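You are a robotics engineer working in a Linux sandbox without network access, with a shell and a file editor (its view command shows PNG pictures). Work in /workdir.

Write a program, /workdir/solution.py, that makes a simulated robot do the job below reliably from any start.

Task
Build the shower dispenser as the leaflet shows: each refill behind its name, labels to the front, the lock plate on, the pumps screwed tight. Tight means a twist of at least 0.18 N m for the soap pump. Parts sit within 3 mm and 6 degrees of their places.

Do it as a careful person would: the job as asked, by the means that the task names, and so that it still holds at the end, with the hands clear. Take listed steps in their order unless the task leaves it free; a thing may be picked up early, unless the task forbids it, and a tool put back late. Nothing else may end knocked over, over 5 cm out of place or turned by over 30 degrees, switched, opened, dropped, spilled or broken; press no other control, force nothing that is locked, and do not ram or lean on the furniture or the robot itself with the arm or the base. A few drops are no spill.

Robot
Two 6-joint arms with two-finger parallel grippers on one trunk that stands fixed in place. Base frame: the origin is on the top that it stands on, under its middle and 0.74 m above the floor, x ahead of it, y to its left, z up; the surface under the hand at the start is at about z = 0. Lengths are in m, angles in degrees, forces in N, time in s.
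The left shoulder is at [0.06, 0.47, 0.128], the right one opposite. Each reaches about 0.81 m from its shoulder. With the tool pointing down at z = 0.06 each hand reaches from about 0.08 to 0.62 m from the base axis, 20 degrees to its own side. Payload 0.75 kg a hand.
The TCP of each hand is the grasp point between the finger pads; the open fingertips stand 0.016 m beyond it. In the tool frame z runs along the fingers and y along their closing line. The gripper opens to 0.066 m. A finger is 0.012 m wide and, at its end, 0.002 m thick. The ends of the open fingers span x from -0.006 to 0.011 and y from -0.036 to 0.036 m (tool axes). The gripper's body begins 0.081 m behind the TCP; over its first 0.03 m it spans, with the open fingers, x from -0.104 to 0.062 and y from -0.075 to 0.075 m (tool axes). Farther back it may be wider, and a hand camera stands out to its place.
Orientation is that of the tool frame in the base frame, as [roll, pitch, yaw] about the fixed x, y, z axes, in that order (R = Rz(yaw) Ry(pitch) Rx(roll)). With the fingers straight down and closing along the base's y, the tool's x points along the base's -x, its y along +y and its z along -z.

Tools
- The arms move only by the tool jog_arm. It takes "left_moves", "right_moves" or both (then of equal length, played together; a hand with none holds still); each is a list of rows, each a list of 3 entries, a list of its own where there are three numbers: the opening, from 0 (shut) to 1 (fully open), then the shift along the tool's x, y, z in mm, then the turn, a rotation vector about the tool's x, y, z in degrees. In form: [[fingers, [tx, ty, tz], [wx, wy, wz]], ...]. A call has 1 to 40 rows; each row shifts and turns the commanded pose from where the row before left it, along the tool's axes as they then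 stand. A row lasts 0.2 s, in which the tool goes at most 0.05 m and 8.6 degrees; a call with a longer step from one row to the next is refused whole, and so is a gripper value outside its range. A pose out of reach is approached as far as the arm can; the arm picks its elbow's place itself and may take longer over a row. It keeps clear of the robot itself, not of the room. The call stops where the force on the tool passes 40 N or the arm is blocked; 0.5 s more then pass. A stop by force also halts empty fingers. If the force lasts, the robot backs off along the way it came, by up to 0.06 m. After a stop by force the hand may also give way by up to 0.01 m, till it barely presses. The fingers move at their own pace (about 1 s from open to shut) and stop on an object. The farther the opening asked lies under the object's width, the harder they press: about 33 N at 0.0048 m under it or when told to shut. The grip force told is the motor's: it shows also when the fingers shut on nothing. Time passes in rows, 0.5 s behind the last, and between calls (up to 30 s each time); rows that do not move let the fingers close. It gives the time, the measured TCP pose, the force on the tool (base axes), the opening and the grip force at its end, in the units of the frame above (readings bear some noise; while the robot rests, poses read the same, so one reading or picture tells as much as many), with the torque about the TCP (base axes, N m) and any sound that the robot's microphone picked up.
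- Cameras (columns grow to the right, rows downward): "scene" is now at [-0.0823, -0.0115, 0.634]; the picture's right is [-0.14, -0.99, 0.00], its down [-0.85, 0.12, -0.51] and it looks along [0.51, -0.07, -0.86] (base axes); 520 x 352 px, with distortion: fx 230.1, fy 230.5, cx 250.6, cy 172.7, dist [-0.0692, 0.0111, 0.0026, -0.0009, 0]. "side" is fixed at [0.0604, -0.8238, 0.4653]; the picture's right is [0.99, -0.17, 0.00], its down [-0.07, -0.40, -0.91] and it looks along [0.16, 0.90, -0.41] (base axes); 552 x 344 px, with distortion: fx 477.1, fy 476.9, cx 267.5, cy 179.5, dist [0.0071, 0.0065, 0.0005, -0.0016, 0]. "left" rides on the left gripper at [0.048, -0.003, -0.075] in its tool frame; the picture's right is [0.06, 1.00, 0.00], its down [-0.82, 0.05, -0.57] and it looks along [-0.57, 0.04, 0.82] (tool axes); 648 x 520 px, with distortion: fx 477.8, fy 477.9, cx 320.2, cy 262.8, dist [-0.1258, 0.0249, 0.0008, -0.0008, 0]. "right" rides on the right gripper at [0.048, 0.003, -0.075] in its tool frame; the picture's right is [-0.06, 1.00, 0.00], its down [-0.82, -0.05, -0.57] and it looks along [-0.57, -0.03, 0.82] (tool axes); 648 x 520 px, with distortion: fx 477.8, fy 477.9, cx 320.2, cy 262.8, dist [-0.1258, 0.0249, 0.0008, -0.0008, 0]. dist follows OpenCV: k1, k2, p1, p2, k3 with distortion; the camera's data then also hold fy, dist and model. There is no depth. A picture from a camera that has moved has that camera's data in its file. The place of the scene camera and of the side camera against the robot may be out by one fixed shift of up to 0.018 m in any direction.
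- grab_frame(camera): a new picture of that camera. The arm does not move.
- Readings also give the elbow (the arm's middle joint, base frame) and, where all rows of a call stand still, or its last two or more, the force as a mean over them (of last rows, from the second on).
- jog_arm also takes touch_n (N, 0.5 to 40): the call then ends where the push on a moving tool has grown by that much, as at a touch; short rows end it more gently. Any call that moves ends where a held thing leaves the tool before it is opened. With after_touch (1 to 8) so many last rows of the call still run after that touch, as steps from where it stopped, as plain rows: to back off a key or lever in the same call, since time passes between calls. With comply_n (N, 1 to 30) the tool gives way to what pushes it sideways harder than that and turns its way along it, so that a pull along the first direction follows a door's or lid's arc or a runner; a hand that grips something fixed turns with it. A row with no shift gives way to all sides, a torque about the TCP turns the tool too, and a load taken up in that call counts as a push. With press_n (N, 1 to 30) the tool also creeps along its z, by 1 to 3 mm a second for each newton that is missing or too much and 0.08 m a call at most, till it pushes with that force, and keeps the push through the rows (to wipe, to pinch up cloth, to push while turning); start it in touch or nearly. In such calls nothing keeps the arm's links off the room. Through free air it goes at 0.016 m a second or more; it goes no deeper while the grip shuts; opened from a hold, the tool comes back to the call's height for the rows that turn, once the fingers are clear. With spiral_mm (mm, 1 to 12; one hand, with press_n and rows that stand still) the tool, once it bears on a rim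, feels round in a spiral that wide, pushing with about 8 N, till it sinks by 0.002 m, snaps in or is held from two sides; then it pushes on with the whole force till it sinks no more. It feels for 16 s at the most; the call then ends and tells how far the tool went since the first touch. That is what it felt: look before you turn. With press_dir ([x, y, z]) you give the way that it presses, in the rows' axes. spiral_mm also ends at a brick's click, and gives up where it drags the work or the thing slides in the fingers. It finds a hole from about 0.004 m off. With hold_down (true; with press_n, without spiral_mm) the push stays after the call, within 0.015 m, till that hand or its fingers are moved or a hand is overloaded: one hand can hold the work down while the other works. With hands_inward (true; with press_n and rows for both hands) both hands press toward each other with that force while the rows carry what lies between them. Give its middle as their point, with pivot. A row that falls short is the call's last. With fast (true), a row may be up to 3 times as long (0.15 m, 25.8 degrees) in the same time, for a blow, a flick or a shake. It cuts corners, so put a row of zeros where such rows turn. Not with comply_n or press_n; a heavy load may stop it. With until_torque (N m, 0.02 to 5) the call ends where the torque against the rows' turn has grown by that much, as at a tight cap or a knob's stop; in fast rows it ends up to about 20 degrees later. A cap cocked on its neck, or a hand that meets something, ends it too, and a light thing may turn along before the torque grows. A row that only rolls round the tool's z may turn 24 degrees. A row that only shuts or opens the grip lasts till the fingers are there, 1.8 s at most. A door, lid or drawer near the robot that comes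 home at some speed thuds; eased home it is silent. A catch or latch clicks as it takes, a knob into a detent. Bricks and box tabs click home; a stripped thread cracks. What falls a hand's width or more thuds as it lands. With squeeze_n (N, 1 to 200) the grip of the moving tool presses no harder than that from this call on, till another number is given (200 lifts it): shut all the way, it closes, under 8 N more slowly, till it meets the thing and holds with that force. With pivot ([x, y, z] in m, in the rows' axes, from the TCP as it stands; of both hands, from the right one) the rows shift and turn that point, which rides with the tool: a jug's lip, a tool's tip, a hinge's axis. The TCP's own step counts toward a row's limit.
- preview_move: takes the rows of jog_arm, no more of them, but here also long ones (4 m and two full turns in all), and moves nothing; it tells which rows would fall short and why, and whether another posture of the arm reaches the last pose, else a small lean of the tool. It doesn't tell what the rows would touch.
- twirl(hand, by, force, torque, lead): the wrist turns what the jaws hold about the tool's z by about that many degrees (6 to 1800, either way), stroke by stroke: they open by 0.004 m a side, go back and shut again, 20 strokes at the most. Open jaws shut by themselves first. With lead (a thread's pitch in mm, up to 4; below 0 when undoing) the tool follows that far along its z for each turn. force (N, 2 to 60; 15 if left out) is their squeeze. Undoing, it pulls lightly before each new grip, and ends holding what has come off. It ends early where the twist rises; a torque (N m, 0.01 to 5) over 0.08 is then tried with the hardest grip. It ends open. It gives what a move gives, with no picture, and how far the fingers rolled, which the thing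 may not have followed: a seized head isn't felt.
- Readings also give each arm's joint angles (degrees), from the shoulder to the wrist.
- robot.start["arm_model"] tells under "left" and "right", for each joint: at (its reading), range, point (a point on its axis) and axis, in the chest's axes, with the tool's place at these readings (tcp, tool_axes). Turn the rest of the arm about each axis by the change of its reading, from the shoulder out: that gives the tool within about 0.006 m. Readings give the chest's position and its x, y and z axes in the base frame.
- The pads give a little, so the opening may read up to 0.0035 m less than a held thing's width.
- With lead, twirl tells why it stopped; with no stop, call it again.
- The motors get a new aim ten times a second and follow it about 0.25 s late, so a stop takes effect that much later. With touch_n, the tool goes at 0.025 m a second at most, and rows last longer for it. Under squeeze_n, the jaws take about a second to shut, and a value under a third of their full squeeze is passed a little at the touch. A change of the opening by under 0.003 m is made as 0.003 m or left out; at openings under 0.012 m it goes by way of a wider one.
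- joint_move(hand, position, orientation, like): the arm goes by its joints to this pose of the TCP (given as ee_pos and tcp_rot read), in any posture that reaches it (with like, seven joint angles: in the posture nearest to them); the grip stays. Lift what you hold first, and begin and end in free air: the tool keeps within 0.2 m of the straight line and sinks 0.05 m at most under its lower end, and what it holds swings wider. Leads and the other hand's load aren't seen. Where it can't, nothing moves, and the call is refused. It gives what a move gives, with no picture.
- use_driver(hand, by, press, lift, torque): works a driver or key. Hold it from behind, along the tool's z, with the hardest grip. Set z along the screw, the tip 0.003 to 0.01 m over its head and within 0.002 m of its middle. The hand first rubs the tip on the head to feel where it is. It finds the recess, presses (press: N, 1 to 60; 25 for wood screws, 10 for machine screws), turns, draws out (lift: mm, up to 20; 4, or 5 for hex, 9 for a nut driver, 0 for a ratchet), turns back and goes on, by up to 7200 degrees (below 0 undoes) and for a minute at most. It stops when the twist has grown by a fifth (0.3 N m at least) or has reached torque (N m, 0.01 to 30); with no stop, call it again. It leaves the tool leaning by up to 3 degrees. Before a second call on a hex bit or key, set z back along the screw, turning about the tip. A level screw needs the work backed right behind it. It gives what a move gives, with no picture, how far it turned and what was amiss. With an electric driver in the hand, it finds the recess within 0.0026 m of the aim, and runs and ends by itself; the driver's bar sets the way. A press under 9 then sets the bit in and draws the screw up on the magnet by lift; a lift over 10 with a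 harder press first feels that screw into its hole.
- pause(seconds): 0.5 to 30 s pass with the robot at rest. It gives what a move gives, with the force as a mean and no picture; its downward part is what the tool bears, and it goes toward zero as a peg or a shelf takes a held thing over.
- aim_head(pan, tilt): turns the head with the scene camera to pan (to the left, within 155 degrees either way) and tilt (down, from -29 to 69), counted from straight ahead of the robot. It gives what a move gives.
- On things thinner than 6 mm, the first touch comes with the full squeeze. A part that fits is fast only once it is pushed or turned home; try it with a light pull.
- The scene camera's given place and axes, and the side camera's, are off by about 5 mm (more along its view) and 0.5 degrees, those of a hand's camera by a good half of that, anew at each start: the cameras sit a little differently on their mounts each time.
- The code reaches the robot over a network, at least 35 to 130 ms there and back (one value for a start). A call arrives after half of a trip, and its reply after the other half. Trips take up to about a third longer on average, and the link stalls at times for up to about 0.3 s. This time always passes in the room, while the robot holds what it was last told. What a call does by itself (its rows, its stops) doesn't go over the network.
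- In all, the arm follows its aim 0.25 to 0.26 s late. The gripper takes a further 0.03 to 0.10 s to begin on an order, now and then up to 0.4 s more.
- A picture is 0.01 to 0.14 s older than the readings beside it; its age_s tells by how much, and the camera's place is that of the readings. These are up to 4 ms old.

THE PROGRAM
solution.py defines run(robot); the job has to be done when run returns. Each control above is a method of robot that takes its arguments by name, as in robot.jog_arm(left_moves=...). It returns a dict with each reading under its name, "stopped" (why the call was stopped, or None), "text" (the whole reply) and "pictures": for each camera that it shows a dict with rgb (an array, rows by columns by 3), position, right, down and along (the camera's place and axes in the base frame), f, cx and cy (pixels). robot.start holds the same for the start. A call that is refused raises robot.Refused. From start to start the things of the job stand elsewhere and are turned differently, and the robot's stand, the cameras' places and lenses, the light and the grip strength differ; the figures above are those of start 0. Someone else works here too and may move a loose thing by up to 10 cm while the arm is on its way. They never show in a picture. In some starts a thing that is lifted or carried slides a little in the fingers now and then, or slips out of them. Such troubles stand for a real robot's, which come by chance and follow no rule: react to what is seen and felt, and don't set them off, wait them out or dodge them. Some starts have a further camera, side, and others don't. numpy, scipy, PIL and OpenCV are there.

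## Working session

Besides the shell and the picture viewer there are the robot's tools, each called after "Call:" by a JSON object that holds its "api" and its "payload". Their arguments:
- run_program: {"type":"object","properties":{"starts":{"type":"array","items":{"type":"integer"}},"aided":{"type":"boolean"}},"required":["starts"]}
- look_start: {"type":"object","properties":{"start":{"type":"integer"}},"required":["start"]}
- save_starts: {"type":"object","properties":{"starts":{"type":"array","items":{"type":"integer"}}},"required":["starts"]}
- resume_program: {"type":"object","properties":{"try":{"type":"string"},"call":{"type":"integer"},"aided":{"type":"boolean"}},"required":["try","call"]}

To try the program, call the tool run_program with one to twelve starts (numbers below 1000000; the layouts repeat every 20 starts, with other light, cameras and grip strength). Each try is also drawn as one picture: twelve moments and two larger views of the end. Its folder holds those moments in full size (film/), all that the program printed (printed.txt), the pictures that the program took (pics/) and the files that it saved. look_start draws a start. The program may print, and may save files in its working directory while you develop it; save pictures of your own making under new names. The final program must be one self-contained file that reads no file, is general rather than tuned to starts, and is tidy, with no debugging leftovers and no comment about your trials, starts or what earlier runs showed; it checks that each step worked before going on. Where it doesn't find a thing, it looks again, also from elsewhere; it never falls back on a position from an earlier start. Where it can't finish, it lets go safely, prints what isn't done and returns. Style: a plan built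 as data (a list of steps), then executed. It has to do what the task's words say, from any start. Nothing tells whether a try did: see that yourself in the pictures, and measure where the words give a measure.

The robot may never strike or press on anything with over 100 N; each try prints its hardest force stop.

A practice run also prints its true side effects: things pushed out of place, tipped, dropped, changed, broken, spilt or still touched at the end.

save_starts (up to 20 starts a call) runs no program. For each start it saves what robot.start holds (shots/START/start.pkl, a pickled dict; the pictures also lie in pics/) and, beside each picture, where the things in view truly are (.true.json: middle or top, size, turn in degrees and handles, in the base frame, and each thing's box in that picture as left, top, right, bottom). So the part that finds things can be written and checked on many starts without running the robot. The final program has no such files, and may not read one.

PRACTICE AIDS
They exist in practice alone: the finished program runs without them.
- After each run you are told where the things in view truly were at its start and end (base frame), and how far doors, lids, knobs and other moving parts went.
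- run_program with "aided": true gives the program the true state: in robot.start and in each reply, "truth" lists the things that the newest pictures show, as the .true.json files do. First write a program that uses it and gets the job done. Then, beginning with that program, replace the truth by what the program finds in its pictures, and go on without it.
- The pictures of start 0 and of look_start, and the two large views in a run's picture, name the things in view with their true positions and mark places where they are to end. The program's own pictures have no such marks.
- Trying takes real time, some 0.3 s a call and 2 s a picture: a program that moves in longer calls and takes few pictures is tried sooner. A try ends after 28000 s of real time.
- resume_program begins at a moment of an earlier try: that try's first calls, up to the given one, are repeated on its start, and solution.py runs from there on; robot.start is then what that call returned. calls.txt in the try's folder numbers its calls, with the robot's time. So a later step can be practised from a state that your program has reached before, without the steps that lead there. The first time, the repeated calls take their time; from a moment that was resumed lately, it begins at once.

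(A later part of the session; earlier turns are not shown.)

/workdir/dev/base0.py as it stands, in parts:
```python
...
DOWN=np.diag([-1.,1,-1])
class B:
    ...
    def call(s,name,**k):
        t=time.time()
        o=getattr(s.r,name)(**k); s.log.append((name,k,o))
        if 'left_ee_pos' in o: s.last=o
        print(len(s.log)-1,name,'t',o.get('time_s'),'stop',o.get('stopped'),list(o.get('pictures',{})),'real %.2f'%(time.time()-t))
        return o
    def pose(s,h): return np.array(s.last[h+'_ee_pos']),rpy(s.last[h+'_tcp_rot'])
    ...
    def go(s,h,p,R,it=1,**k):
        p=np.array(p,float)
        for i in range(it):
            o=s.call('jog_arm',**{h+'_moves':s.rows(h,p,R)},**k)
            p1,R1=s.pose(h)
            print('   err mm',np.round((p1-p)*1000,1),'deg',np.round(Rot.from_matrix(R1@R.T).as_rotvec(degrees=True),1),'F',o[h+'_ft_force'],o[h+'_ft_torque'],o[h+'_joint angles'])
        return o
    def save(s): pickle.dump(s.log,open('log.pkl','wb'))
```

Call:
{"api": "run_program", "payload": {"starts": [2], "aided": true}}

```text
start 2: the program ran to its end; ended at 45 s after 45 calls; force stops 0; side effects: none; picture: runs/003_start2/film.png
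truly, at the start (base frame, m): dispenser holder middle [0.294, -0.037, 0.07], turned -69.0 degrees; shampoo refill middle [0.355, 0.219, 0.06], turned -98.0 degrees; conditioner refill middle [0.247, 0.323, 0.06], turned 10.0 degrees; body wash refill middle [0.218, 0.175, 0.06], turned 180.0 degrees; lock plate middle [0.132, -0.034, 0.019], turned -96.0 degrees; soap pump middle [0.16, -0.262, 0.07], turned -11.0 degrees; soap pump middle [0.223, -0.275, 0.07], turned -12.0 degrees; soap pump middle [0.288, -0.288, 0.07], turned -12.0 degrees; leaflet middle [0.532, 0.057, 0.133], turned -89.0 degrees; pump stand middle [0.226, -0.267, 0.037], turned -102.0 degrees; plate rest middle [0.132, -0.034, 0.008], turned -96.0 degrees
truly, at the end (base frame, m): dispenser holder middle [0.294, -0.037, 0.07], turned -69.0 degrees; shampoo refill middle [0.355, 0.219, 0.06], turned -98.0 degrees; conditioner refill middle [0.247, 0.323, 0.06], turned 10.0 degrees; body wash refill middle [0.218, 0.175, 0.06], turned 180.0 degrees; lock plate middle [0.132, -0.034, 0.019], turned -96.0 degrees; soap pump middle [0.16, -0.262, 0.07], turned -11.0 degrees; soap pump middle [0.223, -0.275, 0.07], turned -12.0 degrees; soap pump middle [0.288, -0.288, 0.07], turned -12.0 degrees; pump stand middle [0.226, -0.267, 0.037], turned -102.0 degrees; plate rest middle [0.132, -0.034, 0.008], turned -96.0 degrees; leaflet middle [0.532, 0.057, 0.133], turned -89.0 degrees
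1, 0.04, -0.12] [53.4, -34.7, 0.0, 126.7, 0.0, 87.0, 52.8]
26 jog_arm t 25.4 stop None [] real 0.40
   err mm [-1.3  1.9  0.4] deg [-0.  -0.1 -0.1] F [-0.7, -1.3, 0.4] [0.0, -0.1, 0.04] [53.3, -34.1, 0.0, 126.8, 0.0, 87.2, 53.2]
27 grab_frame t None stop None ['left'] real 0.58
28 jog_arm t 27.4 stop None [] real 0.82
   err mm [ 0.1  6.1 -5.7] deg [1.2 0.3 0.3] F [-0.1, 5.4, -3.6] [0.08, 0.06, -0.09] [74.4, -9.9, 0.0, 108.4, 0.0, 82.7, 74.7]
29 jog_arm t 28.2 stop None [] real 0.50
   err mm [ 1.1 -0.3 -0.3] deg [0.1 0.  0.3] F [-0.6, 5.9, -2.8] [0.1, -0.04, 0.02] [74.6, -9.5, 0.0, 107.0, 0.0, 82.6, 74.8]
30 grab_frame t None stop None ['left'] real 0.56
31 jog_arm t 30.2 stop None [] real 0.96
   err mm [-1.7 -5.2 -5.5] deg [-0.   0.6 -0. ] F [0.1, 0.1, -4.6] [0.02, -0.07, 0.12] [51.2, -24.0, 0.0, 100.9, 0.5, 103.5, 51.3]
32 jog_arm t 32.0 stop None [] real 0.99
   err mm [ 1.5 -0.7  1.6] deg [ 0.3 -0.5  0.2] F [0.7, 1.4, 3.1] [-0.03, 0.05, 0.09] [71.9, -28.0, 0.0, 118.8, -0.3, 88.8, 71.6]
33 jog_arm t 32.9 stop None [] real 0.45
   err mm [ 0.4 -0.2  0.8] deg [ 0.1 -0.5  0.2] F [0.8, 0.0, 3.1] [0.02, 0.02, 0.09] [72.3, -27.9, 0.0, 118.9, -0.4, 88.7, 72.0]
34 grab_frame t None stop None ['right'] real 0.67
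35 jog_arm t 35.6 stop None [] real 1.10
   err mm [-1.5  1.  -2.1] deg [-0.4  0.7 -0.4] F [1.0, 4.1, 3.7] [0.0, 0.04, -0.1] [45.5, -37.0, 0.0, 125.2, 0.2, 92.6, -14.1]
36 jog_arm t 36.5 stop None [] real 0.37
   err mm [-0.6 -0.3 -1.4] deg [-0.1  0.2 -0. ] F [2.0, 3.4, 2.2] [-0.01, 0.1, -0.12] [45.2, -37.5, 0.0, 125.3, 0.0, 92.4, -14.8]
37 grab_frame t None stop None ['right'] real 0.59
38 jog_arm t 40.9 stop None [] real 1.77
   err mm [-0.6 -3.7 -1.5] deg [-0.8 -0.1  0.5] F [-1.9, -6.4, -3.0] [0.06, 0.03, 0.1] [68.3, -9.1, 0.0, 103.0, -0.4, 86.8, 127.8]
39 jog_arm t 41.7 stop None [] real 0.53
   err mm [-0.2 -0.4 -0.8] deg [-0.  -0.1 -0.4] F [-1.3, -3.8, -3.7] [-0.08, -0.06, 0.1] [68.3, -8.9, 0.0, 102.7, -0.1, 86.2, 128.7]
40 grab_frame t None stop None ['right'] real 0.65
41 jog_arm t 43.5 stop None [] real 0.79
   err mm [0.1 4.5 4.9] deg [ 0.9 -0.1  0.5] F [0.2, 0.3, 3.5] [-0.06, 0.09, 0.04] [59.5, -5.5, 0.0, 104.2, 0.4, 80.5, 148.9]
42 jog_arm t 44.5 stop None [] real 0.44
   err mm [0.4 1.1 0.2] deg [ 0.3  0.1 -0.1] F [1.9, 2.0, 2.9] [0.06, 0.04, 0.1] [59.3, -5.5, 0.0, 105.1, 0.3, 80.2, 149.3]
43 grab_frame t None stop None ['right'] real 0.59
44 grab_frame t None stop None ['scene'] real 0.36
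45 grab_frame t None stop None ['side'] real 0.38
```

```bash
cd /workdir; ls -la runs/003_start2 runs/003_start2/*/; head -60 runs/003_start2/printed.txt; cat runs/003_start2/calls.txt | head
```

```text
runs/003_start2:
total 18228
drwxr-xr-x 4 agent agent     4096 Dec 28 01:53 .
drwxr-xr-x 4 agent agent     4096 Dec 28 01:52 ..
-rw-r--r-- 1 agent agent      837 Jan  1  1970 calls.txt
drwxr-xr-x 2 agent agent     4096 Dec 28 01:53 film
-rw-r--r-- 1 agent agent  1077121 Jan  1  1970 film.png
-rw-r--r-- 1 agent agent 17552080 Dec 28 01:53 log.pkl
drwxr-xr-x 2 agent agent     4096 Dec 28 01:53 pics
-rw-r--r-- 1 agent agent     6873 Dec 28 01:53 printed.txt
-rw-r--r-- 1 agent agent     3337 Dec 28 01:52 solution.py

runs/003_start2/film/:
total 2384
drwxr-xr-x 2 agent agent   4096 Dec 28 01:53 .
drwxr-xr-x 4 agent agent   4096 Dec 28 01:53 ..
-rw-r--r-- 1 agent agent 212285 Jan  1  1970 00_0s.png
-rw-r--r-- 1 agent agent 190556 Jan  1  1970 01_5s.png
-rw-r--r-- 1 agent agent 189402 Jan  1  1970 02_12s.png
-rw-r--r-- 1 agent agent 189402 Jan  1  1970 03_12s.png
-rw-r--r-- 1 agent agent 191191 Jan  1  1970 04_17s.png
-rw-r--r-- 1 agent agent 200080 Jan  1  1970 05_22s.png
-rw-r--r-- 1 agent agent 198213 Jan  1  1970 06_27s.png
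-rw-r--r-- 1 agent agent 202653 Jan  1  1970 07_33s.png
-rw-r--r-- 1 agent agent 203166 Jan  1  1970 08_41s.png
-rw-r--r-- 1 agent agent 203166 Jan  1  1970 09_41s.png
-rw-r--r-- 1 agent agent 216109 Jan  1  1970 10_45s.png
-rw-r--r-- 1 agent agent 215998 Jan  1  1970 11_45s.png

runs/003_start2/pics/:
total 8188
drwxr-xr-x 2 agent agent   4096 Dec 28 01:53 .
drwxr-xr-x 4 agent agent   4096 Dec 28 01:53 ..
-rw-r--r-- 1 agent agent    276 Jan  1  1970 000_left.json
-rw-r--r-- 1 agent agent 488669 Jan  1  1970 000_left.png
-rw-r--r-- 1 agent agent    279 Jan  1  1970 000_right.json
-rw-r--r-- 1 agent agent 477823 Jan  1  1970 000_right.png
-rw-r--r-- 1 agent agent    277 Jan  1  1970 000_scene.json
-rw-r--r-- 1 agent agent 242749 Jan  1  1970 000_scene.png
-rw-r--r-- 1 agent agent    274 Jan  1  1970 000_side.json
-rw-r--r-- 1 agent agent 267443 Jan  1  1970 000_side.png
-rw-r--r-- 1 agent agent    278 Jan  1  1970 007_left.json
-rw-r--r-- 1 agent agent 507464 Jan  1  1970 007_left.png
-rw-r--r-- 1 agent agent    275 Jan  1  1970 010_left.json
-rw-r--r-- 1 agent agent 512840 Jan  1  1970 010_left.png
-rw-r--r-- 1 agent agent    277 Jan  1  1970 014_left.json
-rw-r--r-- 1 agent agent 486997 Jan  1  1970 014_left.png
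-rw-r--r-- 1 agent agent    278 Jan  1  1970 017_left.json
-rw-r--r-- 1 agent agent 486785 Jan  1  1970 017_left.png
-rw-r--r-- 1 agent agent    278 Jan  1  1970 020_left.json
-rw-r--r-- 1 agent agent 474868 Jan  1  1970 020_left.png
-rw-r--r-- 1 agent agent    274 Jan  1  1970 024_left.json
-rw-r--r-- 1 agent agent 472166 Jan  1  1970 024_left.png
-rw-r--r-- 1 agent agent    277 Jan  1  1970 028_left.json
-rw-r--r-- 1 agent agent 482164 Jan  1  1970 028_left.png
-rw-r--r-- 1 agent agent    274 Jan  1  1970 031_left.json
-rw-r--r-- 1 agent agent 470898 Jan  1  1970 031_left.png
-rw-r--r-- 1 agent agent    274 Jan  1  1970 035_left.json
-rw-r--r-- 1 agent agent 477078 Jan  1  1970 035_left.png
-rw-r--r-- 1 agent agent    278 Jan  1  1970 040_right.json
-rw-r--r-- 1 agent agent 478019 Jan  1  1970 040_right.png
-rw-r--r-- 1 agent agent    276 Jan  1  1970 043_right.json
-rw-r--r-- 1 agent agent 486337 Jan  1  1970 043_right.png
-rw-r--r-- 1 agent agent    279 Jan  1  1970 047_right.json
-rw-r--r-- 1 agent agent 476563 Jan  1  1970 047_right.png
-rw-r--r-- 1 agent agent    282 Jan  1  1970 050_right.json
-rw-r--r-- 1 agent agent 470966 Jan  1  1970 050_right.png
-rw-r--r-- 1 agent agent    277 Jan  1  1970 051_scene.json
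-rw-r--r-- 1 agent agent 245380 Jan  1  1970 051_scene.png
-rw-r--r-- 1 agent agent    275 Jan  1  1970 052_side.json
-rw-r--r-- 1 agent agent 265578 Jan  1  1970 052_side.png
/workdir/runs/003_start2 ['.link', 'solution.py', 'printed.txt', 'pics'] 2
<class 'list'> ['dispenser holder', 'shampoo refill', 'conditioner refill', 'body wash refill', 'lock plate', 'soap pump', 'leaflet', 'pump stand', 'plate rest']
1 jog_arm t 2.2 stop None [] real 0.92
   err mm [1.2 1.1 1.1] deg [ 0.5 -0.4 -0.3] F [2.8, 3.8, 4.0] [-0.02, -0.09, -0.09] [36.3, -21.7, 0.0, 97.8, 0.2, 103.3, 36.6]
2 jog_arm t 3.0 stop None [] real 0.35
   err mm [-1.2 -0.8  0.2] deg [0.1 0.2 0.1] F [1.6, 2.4, 2.0] [0.02, -0.04, -0.1] [36.2, -21.8, 0.0, 98.1, 0.2, 103.9, 36.1]
3 jog_arm t 3.9 stop None [] real 0.35
   err mm [-0.3 -0.5  0.4] deg [0.2 0.  0.1] F [2.6, 1.9, 3.9] [-0.01, 0.06, 0.05] [36.2, -21.8, 0.0, 98.1, 0.2, 103.7, 36.1]
time_s: 3.9
left_ee_pos: [0.3271, 0.1325, 0.2337]
left_tcp_rot: [179.0, -0.7, 179.7]
left_ft_force: [1.1, -0.4, 1.2]
left_ft_torque: [0.03, 0.11, -0.08]
left_opening: 0.0659
left_finger_force: 0.1
left_joint angles: [51.6, 15.3, 0.0, 68.7, 0.0, 97.4, 51.3]
left_elbow: [0.145, 0.3628, 0.402]
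right_ee_pos: [0.2497, -0.3305, 0.3004]
right_tcp_rot: [179.8, 0.0, -179.9]
right_ft_force: [2.6, 1.9, 3.9]
right_ft_torque: [-0.01, 0.06, 0.05]
right_opening: 0.0659
right_finger_force: 0.1
right_joint angles: [36.2, -21.8, 0.0, 98.1, 0.2, 103.7, 36.1]
right_elbow: [0.015, -0.503, 0.4291]
right joints allow a turn about the tool's z of: [140.0, -210.0]
chest position: [0.0, 0.0001, 0.128]
chest axes: [[1.0, 0.0, 0.0], [0.0, 1.0, 0.0], [0.0, 0.0, 1.0]]
head pan, tilt: [1.3, 60.2]
4 jog_arm t 5.3 stop None [] real 0.60
   err mm [-2.3  2.9 -2. ] deg [ 0.3  0.6 -0.2] F [-3.2, 9.0, -4.4] [0.08, 0.1, -0.07] [69.7, 16.3, 0.0, 64.7, -22.8, 90.2, 67.6]
5 jog_arm t 6.2 stop None [] real 0.50
   err mm [ 1.6 -0.2  0.6] deg [ 0.1 -0.4  0. ] F [-2.9, 10.8, -5.6] [-0.05, 0.03, -0.04] [69.7, 17.0, 0.0, 63.5, -23.7, 90.3, 67.7]
6 grab_frame t None stop None ['left'] real 0.54
7 jog_arm t 7.7 stop None [] real 0.59
   err mm [-0.3 -1.7  3.4] deg [-0.2 -0.2  0.5] F [-7.3, 11.8, -6.4] [-0.05, -0.03, 0.07] [56.8, 32.0, 0.0, 40.7, -20.9, 92.7, 53.5]
8 jog_arm t 8.7 stop None [] real 0.38
   err mm [-0.7 -4.4  1.3] deg [-0.5  0.1 -0.2] F [3.1, -6.3, 4.5] [0.05, 0.01, 0.16] [56.8, 32.2, 0.0, 40.7, -20.3, 92.2, 53.1]
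9 grab_frame t None stop None ['left'] real 0.55
10 jog_arm t 11.6 stop None [] real 1.14
   err mm [ 1.6  4.6 -4.6] deg [ 0.6 -0.8 -0.5] F [-1.7, 10.3, -4.4] [0.03, -0.06, -0.07] [79.6, 40.1, 0.0, 26.0, -0.9, 114.4, 78.6]
11 jog_arm t 12.4 stop None [] real 0.51
   err mm [-1.   0.5  0.1] deg [ 0.3  0.1 -0.1] F [-0.8, 4.4, -0.2] [-0.05, -0.07, -0.08] [79.6, 46.2, 0.0, 13.3, 0.1, 120.8, 79.5]
12 grab_frame t None stop None ['left'] real 0.56
13 jog_arm t 13.4 stop None [] real 0.39
   err mm [-79.1  21.2 -37. ] deg [  3.5 -19.5 -19.4] F [1.1, -1.1, 0.8] [0.07, -0.02, -0.05] [79.4, 46.5, 0.0, 12.8, 0.4, 120.7, 79.9]
14 jog_arm t 14.2 stop None [] real 0.36
   err mm [-77.5  21.4 -37.2] deg [  3.2 -18.9 -19.3] F [-0.3, 0.4, -0.5] [0.0, -0.03, -0.01] [79.0, 46.4, 0.0, 13.0, 1.1, 120.6, 80.0]
15 grab_frame t None stop None ['left'] real 0.63
16 jog_arm t 15.6 stop None [] real 0.54
   err mm [ 5.4 -1.9 -6.4] deg [ 0.7 -0.5  0.8] F [2.9, -15.0, 5.7] [-0.02, -0.11, -0.05] [81.1, 38.1, 0.0, 31.3, 20.9, 112.6, 89.7]
17 jog_arm t 16.4 stop None [] real 0.37
   err mm [ 0.2  1.4 -2. ] deg [0.9 0.4 0.2] F [-0.7, 3.1, -5.2] [-0.06, -0.1, 0.05] [81.3, 37.9, 0.0, 31.1, 22.0, 113.4, 90.0]
18 grab_frame t None stop None ['left'] real 0.59
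19 jog_arm t 18.0 stop None [] real 0.65
   err mm [-6.6 -1.6  6.7] deg [-0.9  0.2 -0.5] F [1.0, -10.1, 2.9] [0.07, 0.07, 0.1] [79.0, 32.8, 0.0, 59.0, 20.0, 91.5, 78.2]
20 jog_arm t 18.9 stop None [] real 0.37
   err mm [-0.6  0.1  2.9] deg [-0.7 -0.1  0. ] F [-0.1, -3.4, 1.0] [-0.04, 0.04, 0.12] [78.4, 32.8, 0.0, 59.6, 19.7, 91.1, 78.0]
21 grab_frame t None stop None ['left'] real 0.57
22 jog_arm t 21.8 stop None [] real 1.36
1 2.2 s jog_arm
2 3.0 s jog_arm
3 3.9 s jog_arm
4 5.3 s jog_arm
5 6.2 s jog_arm
6 6.3 s grab_frame
7 7.7 s jog_arm
8 8.7 s jog_arm
9 8.8 s grab_frame
10 11.6 s jog_arm
```

View /workdir/runs/003_start2/film.png

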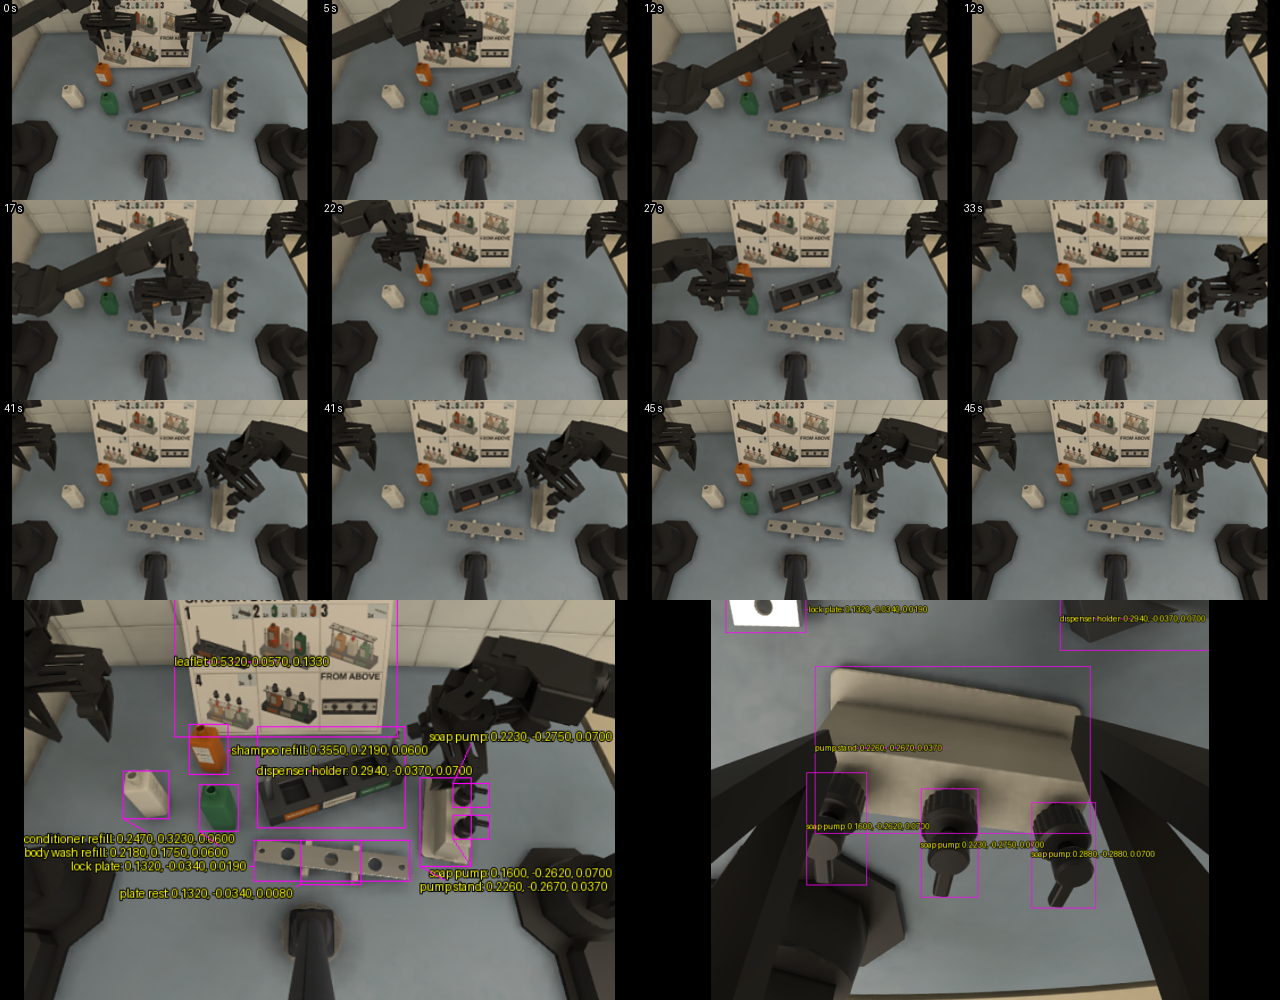

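```bash
cd /workdir; cat > dev/mont.py <<'EOF'
import sys, cv2, numpy as np, os
def mont(files,out,cols=3,scale=1.0,flip=True):
    ims=[]
    for f in files:
        im=cv2.imread(f)
        if flip and ('left' in f or 'right' in f): im=im[::-1,::-1].copy()
        im=cv2.resize(im,(int(648*scale),int(520*scale)),interpolation=cv2.INTER_CUBIC if scale>1 else cv2.INTER_AREA)
        cv2.putText(im,os.path.basename(f)[:-4],(5,20),0,0.6,(0,255,255),2); ims.append(im)
    while len(ims)%cols: ims.append(np.zeros_like(ims[0]))
    cv2.imwrite(out,np.vstack([np.hstack(ims[i:i+cols]) for i in range(0,len(ims),cols)]))
if __name__=='__main__':
    mont(sys.argv[4:],sys.argv[1],int(sys.argv[2]),float(sys.argv[3]))
EOF
cd runs/003_start2/pics; python3 /workdir/dev/mont.py /workdir/tmp/a.png 2 1.4 007_left.png 010_left.png 014_left.png 020_left.png;  python3 /workdir/dev/mont.py /workdir/tmp/b.png 3 1 024_left.png 028_left.png 031_left.png 035_left.png 040_right.png 043_right.png 047_right.png 050_right.png 052_side.png
```

```text
(no output)
```

View /workdir/tmp/a.png

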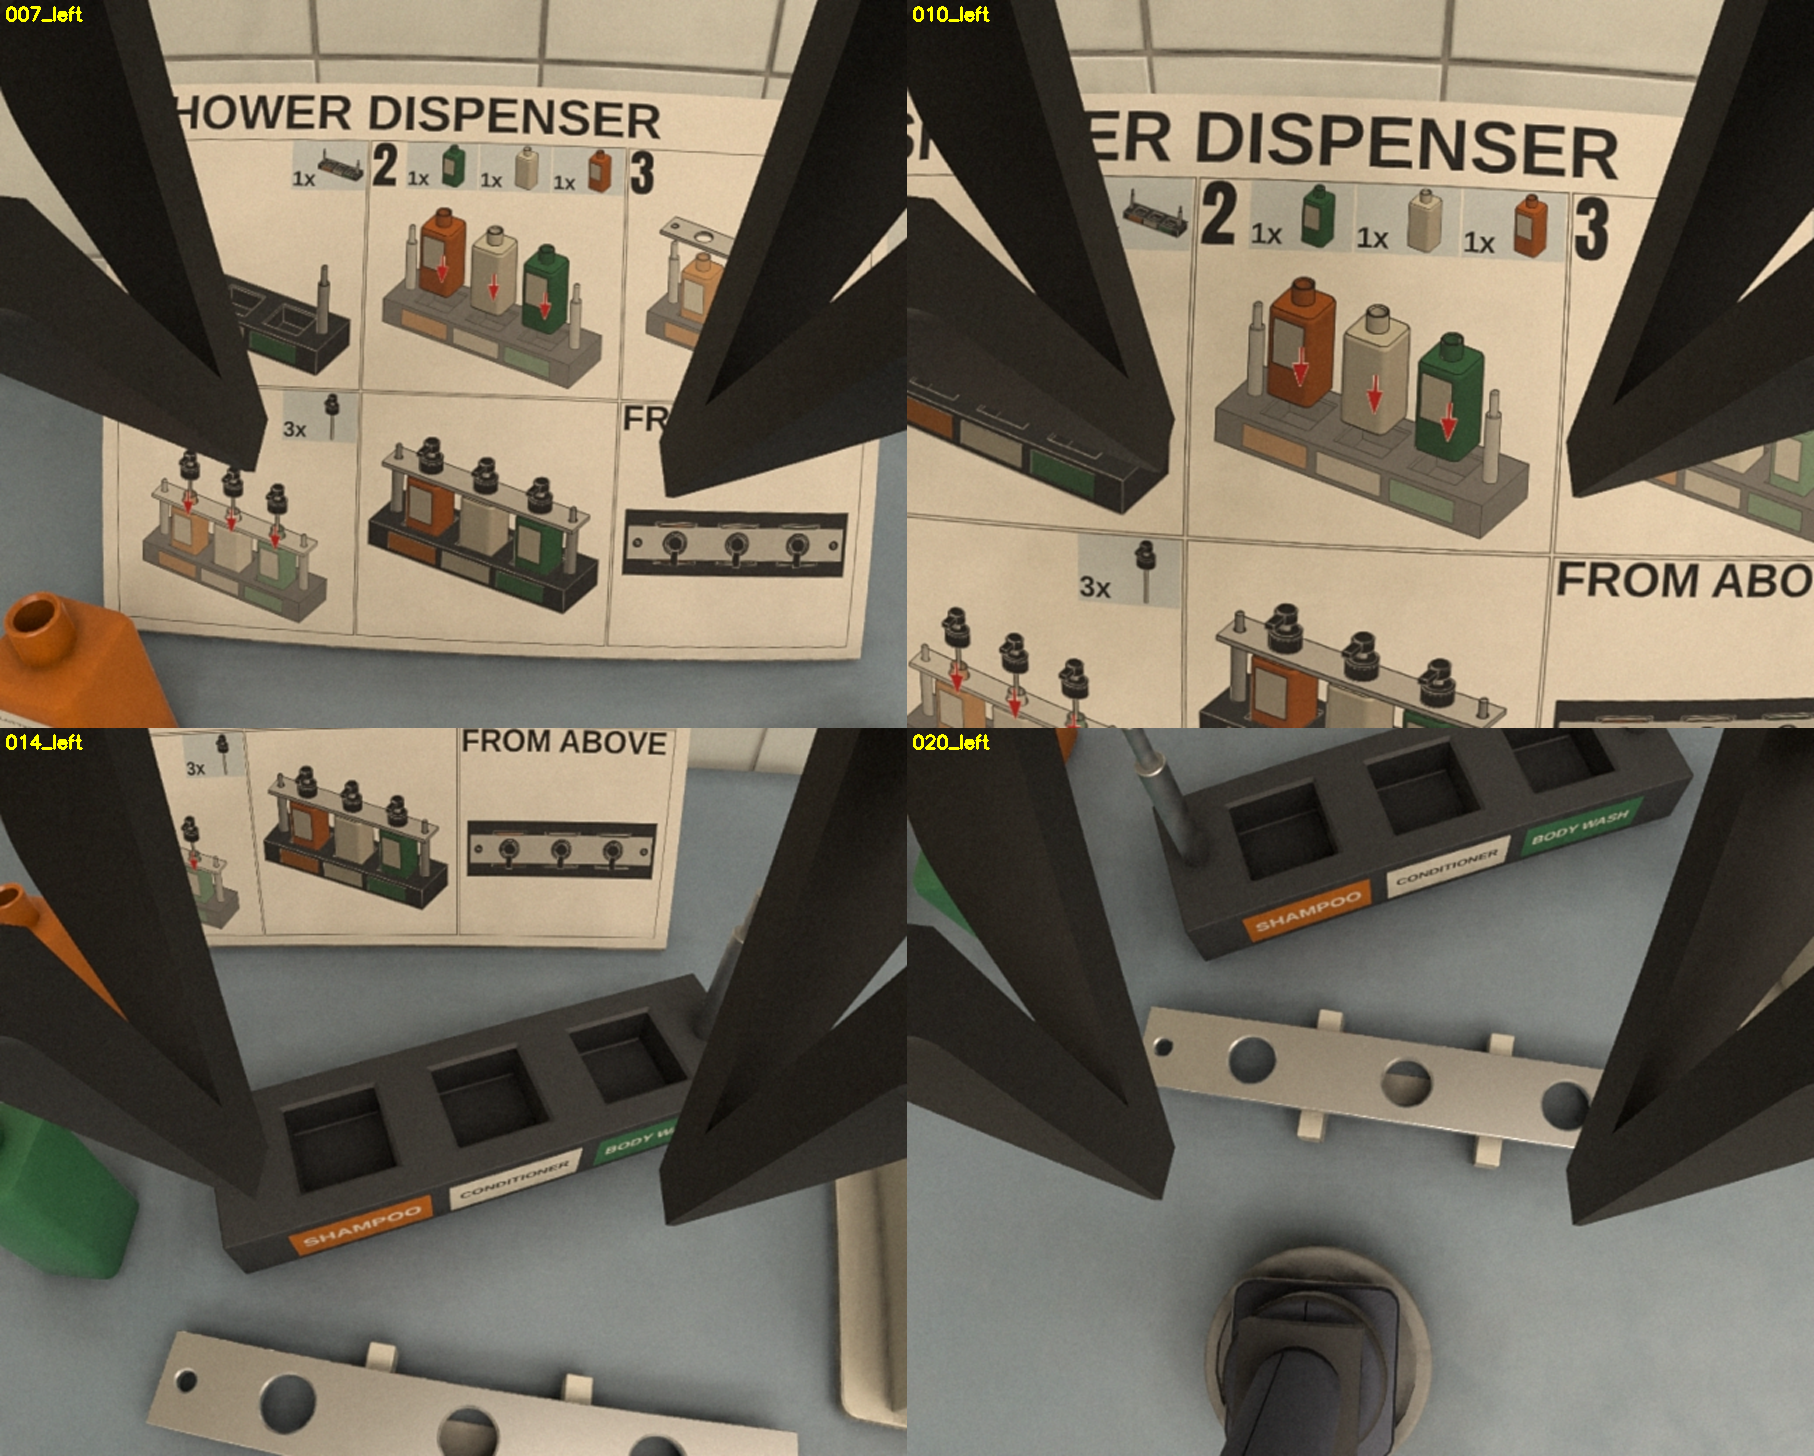

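View /workdir/tmp/b.png

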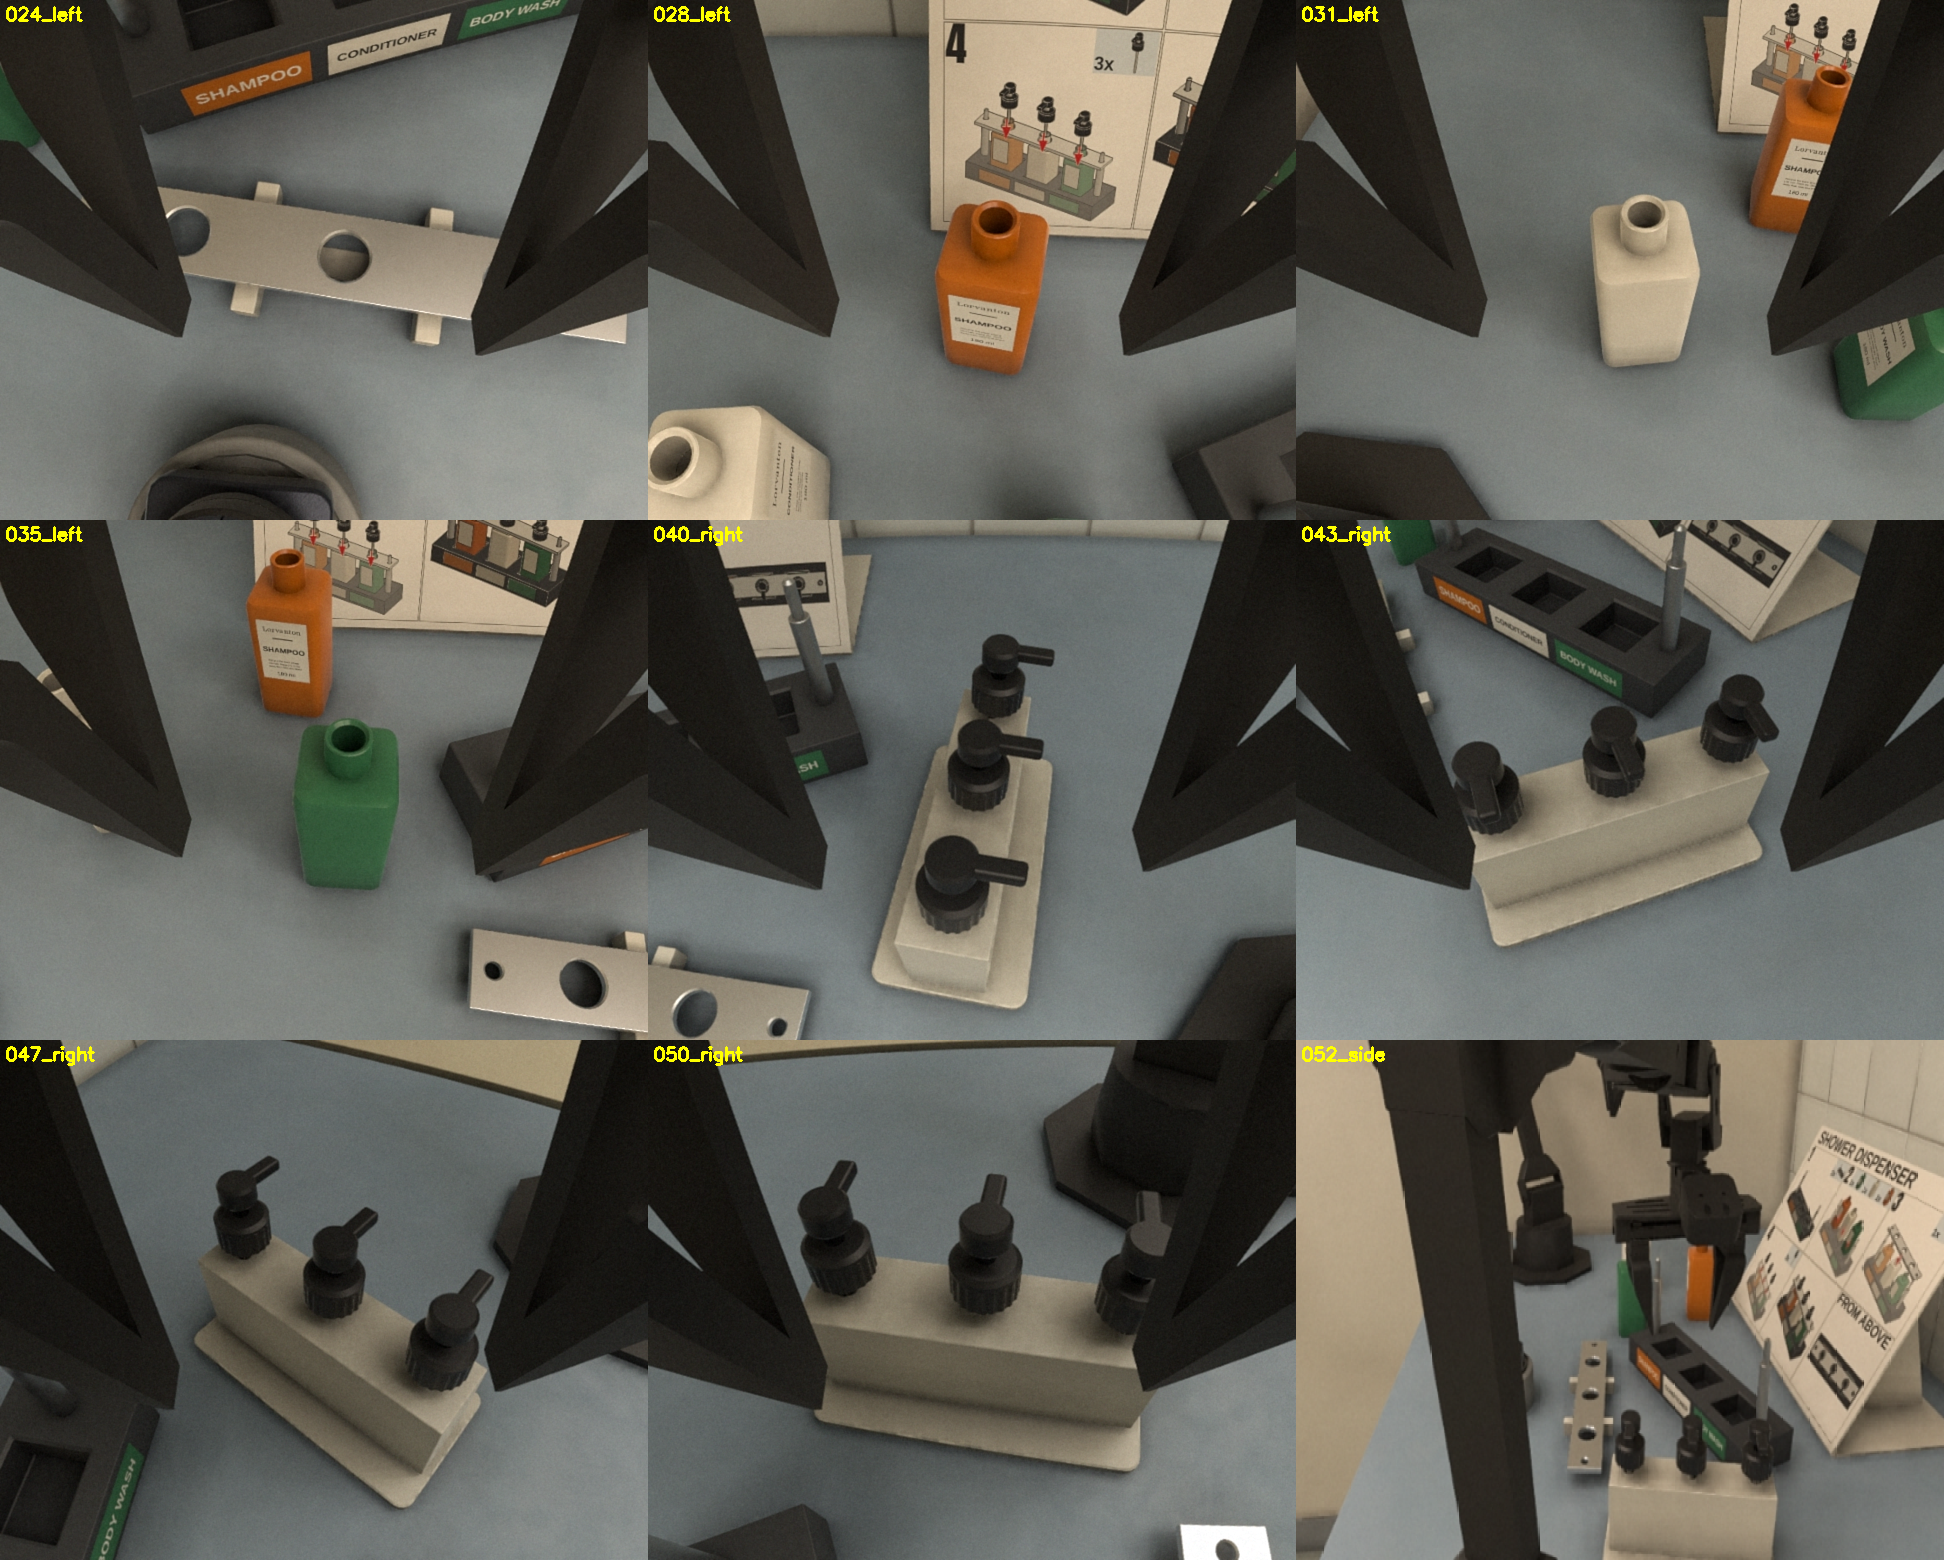

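```bash
cd /workdir; cat > dev/kin0.py <<'EOF'
import pickle, numpy as np
from scipy.spatial.transform import Rotation as Rot
np.set_printoptions(precision=4,suppress=True,linewidth=160)
log=pickle.load(open('runs/003_start2/log.pkl','rb'))
s=log[0][2]
def fk(m,q):
    T=np.eye(4)
    for i in range(7):
        a=np.array(m['axis'][i]); 
        if not a.any(): continue
        R=Rot.from_rotvec(a/np.linalg.norm(a)*np.radians(q[i]-m['at'][i])).as_matrix(); p=np.array(m['point'][i])
        A=np.eye(4);A[:3,:3]=R;A[:3,3]=p-R@p;T=T@A
    E=np.eye(4);E[:3,:3]=np.array(m['tool_axes']).T;E[:3,3]=m['tcp']
    return T@E
for h in ['left','right']:
    m=s['arm_model'][h]
    # zero config
    T=np.eye(4)
    for i in range(7):
        a=np.array(m['axis'][i]); 
        if not a.any(): continue
        print(h,i,T[:3,:3]@a,T[:3,:3]@m['point'][i]+T[:3,3])
        R=Rot.from_rotvec(a/np.linalg.norm(a)*np.radians(0-m['at'][i])).as_matrix(); p=np.array(m['point'][i])
        A=np.eye(4);A[:3,:3]=R;A[:3,3]=p-R@p;T=T@A
    print(fk(m,np.zeros(7)))
for n,k,o in log:
    if n=='jog_arm':
        h=list(k)[0].split('_')[0]
        T=fk(s['arm_model'][h],o[h+'_joint angles'])
        R=Rot.from_euler('xyz',o[h+'_tcp_rot'],degrees=True).as_matrix()
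        print(h,(T[:3,3]+[0,0,0.128]-o[h+'_ee_pos'])*1000,Rot.from_matrix(T[:3,:3]@R.T).as_rotvec(degrees=True))
    if n=='grab_frame':
        p=list(o['pictures'].values())[0]; c=k['camera']
        if c in('left','right'):
            print('    cam in tool',R.T@(p['position']-np.array(last[c+'_ee_pos'])),R.T@p['right'],R.T@p['down'],R.T@p['along'])
    else: last=o
print([k for k in log[6][2]]); print(log[6][2]['text']); print(log[5][2].keys())
EOF
python3 dev/kin0.py
```

```text
left 0 [ 0.  0. -1.] [ 0.06   0.47  -0.048]
left 1 [-0.0001  1.      0.    ] [0.06 0.47 0.  ]
left 3 [-0.0001  1.      0.    ] [0.1195 0.47   0.3   ]
left 4 [ 0.0002  0.     -1.    ] [0.1195 0.47   0.5001]
left 5 [-0.  1. -0.] [0.1195 0.47   0.6001]
left 6 [ 0.0002  0.     -1.    ] [0.1195 0.4699 0.7049]
[[ 1.      0.0007 -0.001   0.1194]
 [-0.0006  1.     -0.      0.47  ]
 [ 0.001   0.      1.      0.7998]
 [ 0.      0.      0.      1.    ]]
right 0 [0. 0. 1.] [ 0.06  -0.47  -0.048]
right 1 [-0.0001  1.      0.    ] [ 0.06 -0.47  0.  ]
right 3 [-0.0001  1.     -0.    ] [ 0.1195 -0.47    0.3001]
right 4 [-0.     -0.0001  1.    ] [ 0.1196 -0.47    0.5001]
right 5 [-0.0001  1.      0.0001] [ 0.1196 -0.47    0.6001]
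right 6 [ 0.     -0.0001  1.    ] [ 0.1196 -0.47    0.7048]
[[ 1.     -0.0008 -0.0008  0.1196]
 [ 0.0009  1.     -0.0001 -0.47  ]
 [ 0.0007  0.      1.      0.7998]
 [ 0.      0.      0.      1.    ]]
right [-0.0043  0.2167 -0.0231] [ 0.0171 -0.008   0.0081]
right [ 0.1699 -0.0287 -0.248 ] [-0.0578  0.0337  0.0111]
right [-0.1678  0.0836 -0.4491] [-0.0399  0.0722  0.0105]
left [0.0731 0.1264 0.2038] [-0.0635  0.0064  0.0249]
left [ 0.2362  0.5498 -0.1416] [0.0008 0.037  0.083 ]
    cam in tool [ 0.0467 -0.0026 -0.0751] [ 0.0587  0.9983 -0.0002] [-0.8169  0.0479 -0.5748] [-0.5738  0.034   0.8182]
left [-0.373  -0.1287  0.2378] [ 0.0144 -0.0304 -0.1085]
left [-0.2966 -0.4582  0.1865] [-0.0536 -0.042  -0.0891]
    cam in tool [ 0.0473 -0.003  -0.0745] [0.0575 0.9983 0.0001] [-0.8175  0.0472 -0.5741] [-0.573   0.033   0.8187]
left [-0.3103  0.0299  0.0588] [ 0.0382  0.0468 -0.0923]
left [-0.1167 -0.2454 -0.4078] [-0.0326 -0.0047 -0.0077]
    cam in tool [ 0.0471 -0.0027 -0.0754] [0.0582 0.9983 0.002 ] [-0.8177  0.0489 -0.5735] [-0.5726  0.0317  0.8193]
left [-0.1809 -0.0292  0.1419] [-0.0726 -0.0059 -0.0609]
left [-0.306   0.0698  0.3662] [ 0.0199 -0.0121 -0.0185]
    cam in tool [ 0.0471 -0.0033 -0.075 ] [ 0.0588  0.9983 -0.0015] [-0.8171  0.0472 -0.5745] [-0.5734  0.035   0.8185]
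left [0.0799 0.2501 0.4348] [-0.1137 -0.0349  0.0124]
left [ 0.155  -0.2159 -0.0406] [-0.0819  0.0259  0.0339]
    cam in tool [ 0.0476 -0.0028 -0.0749] [ 0.0583  0.9983 -0.0011] [-0.8172  0.0472 -0.5746] [-0.5736  0.0343  0.8185]
left [-0.0013  0.4751  0.0154] [ 0.0757  0.0026 -0.0952]
left [ 0.099  -0.0166  0.3596] [ 0.0069  0.0486 -0.055 ]
    cam in tool [ 0.0471 -0.003  -0.075 ] [ 0.0587  0.9983 -0.0013] [-0.8176  0.0473 -0.574 ] [-0.573   0.0347  0.8188]
left [ 0.0693 -0.0715  0.0849] [-0.0323 -0.0898 -0.0578]
left [-0.192  -0.1809 -0.0657] [-0.0018  0.0265  0.0576]
    cam in tool [ 0.0473 -0.003  -0.0747] [ 0.0595  0.9982 -0.0017] [-0.8172  0.0478 -0.5743] [-0.573   0.0356  0.8187]
left [-0.0278  0.2306  0.1599] [-0.0088 -0.0534  0.0491]
left [ 0.0214 -0.1052  0.2276] [-0.0914 -0.0091  0.0442]
    cam in tool [ 0.0472 -0.0029 -0.0748] [ 0.0593  0.9982 -0.0013] [-0.8174  0.0478 -0.574 ] [-0.5729  0.035   0.8188]
left [-0.0595  0.3498  0.1337] [-0.054  -0.0298  0.0469]
left [-0.2885  0.0139 -0.1814] [-0.0153 -0.0192 -0.0557]
    cam in tool [ 0.0473 -0.0032 -0.0749] [0.0583 0.9983 0.0002] [-0.817   0.0478 -0.5748] [-0.5738  0.0333  0.8184]
left [0.2871 0.2433 0.159 ] [-0.0035 -0.0197  0.0287]
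right [-0.0933 -0.039   0.0896] [-0.0133  0.0466  0.066 ]
right [-0.0302 -0.0415 -0.0039] [ 0.0638 -0.0153  0.0699]
    cam in tool [ 0.0474  0.003  -0.0743] [-0.0601  0.9981 -0.0016] [-0.8174 -0.0501 -0.574 ] [-0.5731 -0.0332  0.8188]
right [ 0.081   0.3085 -0.0045] [ 0.0099 -0.0153 -0.0278]
right [0.0214 0.2466 0.1978] [ 0.0209 -0.0646 -0.0375]
    cam in tool [ 0.0473  0.0034 -0.0742] [-0.0605  0.9982 -0.0002] [-0.8171 -0.0497 -0.5744] [-0.5734 -0.0346  0.8185]
right [-0.0046 -0.2034 -0.2055] [ 0.0065  0.0122 -0.0111]
right [-0.0653  0.1739 -0.4434] [-0.0368  0.0214 -0.0316]
    cam in tool [ 0.0483  0.0028 -0.0743] [-0.0608  0.9982 -0.0009] [-0.8173 -0.0502 -0.5741] [-0.5729 -0.0342  0.8188]
right [ 0.1787  0.031  -0.089 ] [-0.0553  0.0246 -0.0007]
right [-0.2821  0.2282 -0.0621] [-0.0214  0.0515  0.011 ]
    cam in tool [ 0.0478  0.0029 -0.0743] [-0.0609  0.9982 -0.0014] [-0.816  -0.0506 -0.5759] [-0.5749 -0.0339  0.8175]
['stopped', 'text', 'taken', 'truth', 'pictures']
taken
dict_keys(['stopped', 'text', 'time_s', 'left_ee_pos', 'left_tcp_rot', 'left_ft_force', 'left_ft_torque', 'left_opening', 'left_finger_force', 'left_joint angles', 'left_elbow', 'right_ee_pos', 'right_tcp_rot', 'right_ft_force', 'right_ft_torque', 'right_opening', 'right_finger_force', 'right_joint angles', 'right_elbow', "left joints allow a turn about the tool's z of", 'chest position', 'chest axes', 'head pan, tilt', 'truth', 'pictures'])
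```

```bash
cd /workdir; cat > dev/e2.py <<'EOF'
def run(robot):
    b=B(robot)
    try:
        h='left'
        H=[t for t in robot.start['truth'] if t['name']=='dispenser holder'][0]['centre']
        b.go('right',[0.25,-0.33,0.3],DOWN)
        b.go(h,[H[0]-0.06,H[1]+0.06,0.19],DOWN)
        p0,R0=b.pose(h)
        def st(t,w,n=1,pic=False,z=0):
            o=robot.jog_arm(left_moves=[[1,t,w]]*n+[[1,[0,0,0],[0,0,0]]]*z); b.last=o; b.log.append(('jog_arm',{'left_moves':[[1,t,w]]*n},o))
            p,R=b.pose(h)
            print(t,w,n,'->',np.round(R0.T@(p-p0)*1000,1),np.round(Rot.from_matrix(R0.T@R).as_rotvec(degrees=True),1),o[h+'_ft_force'],o[h+'_joint angles'],o['time_s'])
            if pic: b.log.append(('grab_frame',{'camera':h},robot.grab_frame(camera=h)))
        Z=[0,0,0]
        for i in range(4): st(Z,Z,pic=True)
        o=b.call('pause',seconds=3); print(o['text'])
        st(Z,Z)
        for ax in range(3):
            for sg in (1,-1):
                for i in range(8):
                    t=[0,0,0];t[ax]=sg*1.0; st(t,Z,pic=True)
        for ax in range(3):
            for sg in (1,-1):
                for i in range(5):
                    t=[0,0,0];t[ax]=sg*0.5; st(Z,t,pic=True)
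        for ax in range(3):
            for sg in (1,-1,-1,1):
                t=[0,0,0];t[ax]=sg*5.0; st(t,Z,pic=True)
        for sg in (1,-1,1,-1):
            st([0,0,-10*sg],Z,n=4,z=3)
    finally:
        b.save()
EOF
cat dev/base0.py dev/e2.py > solution.py
```

```text
(no output)
```

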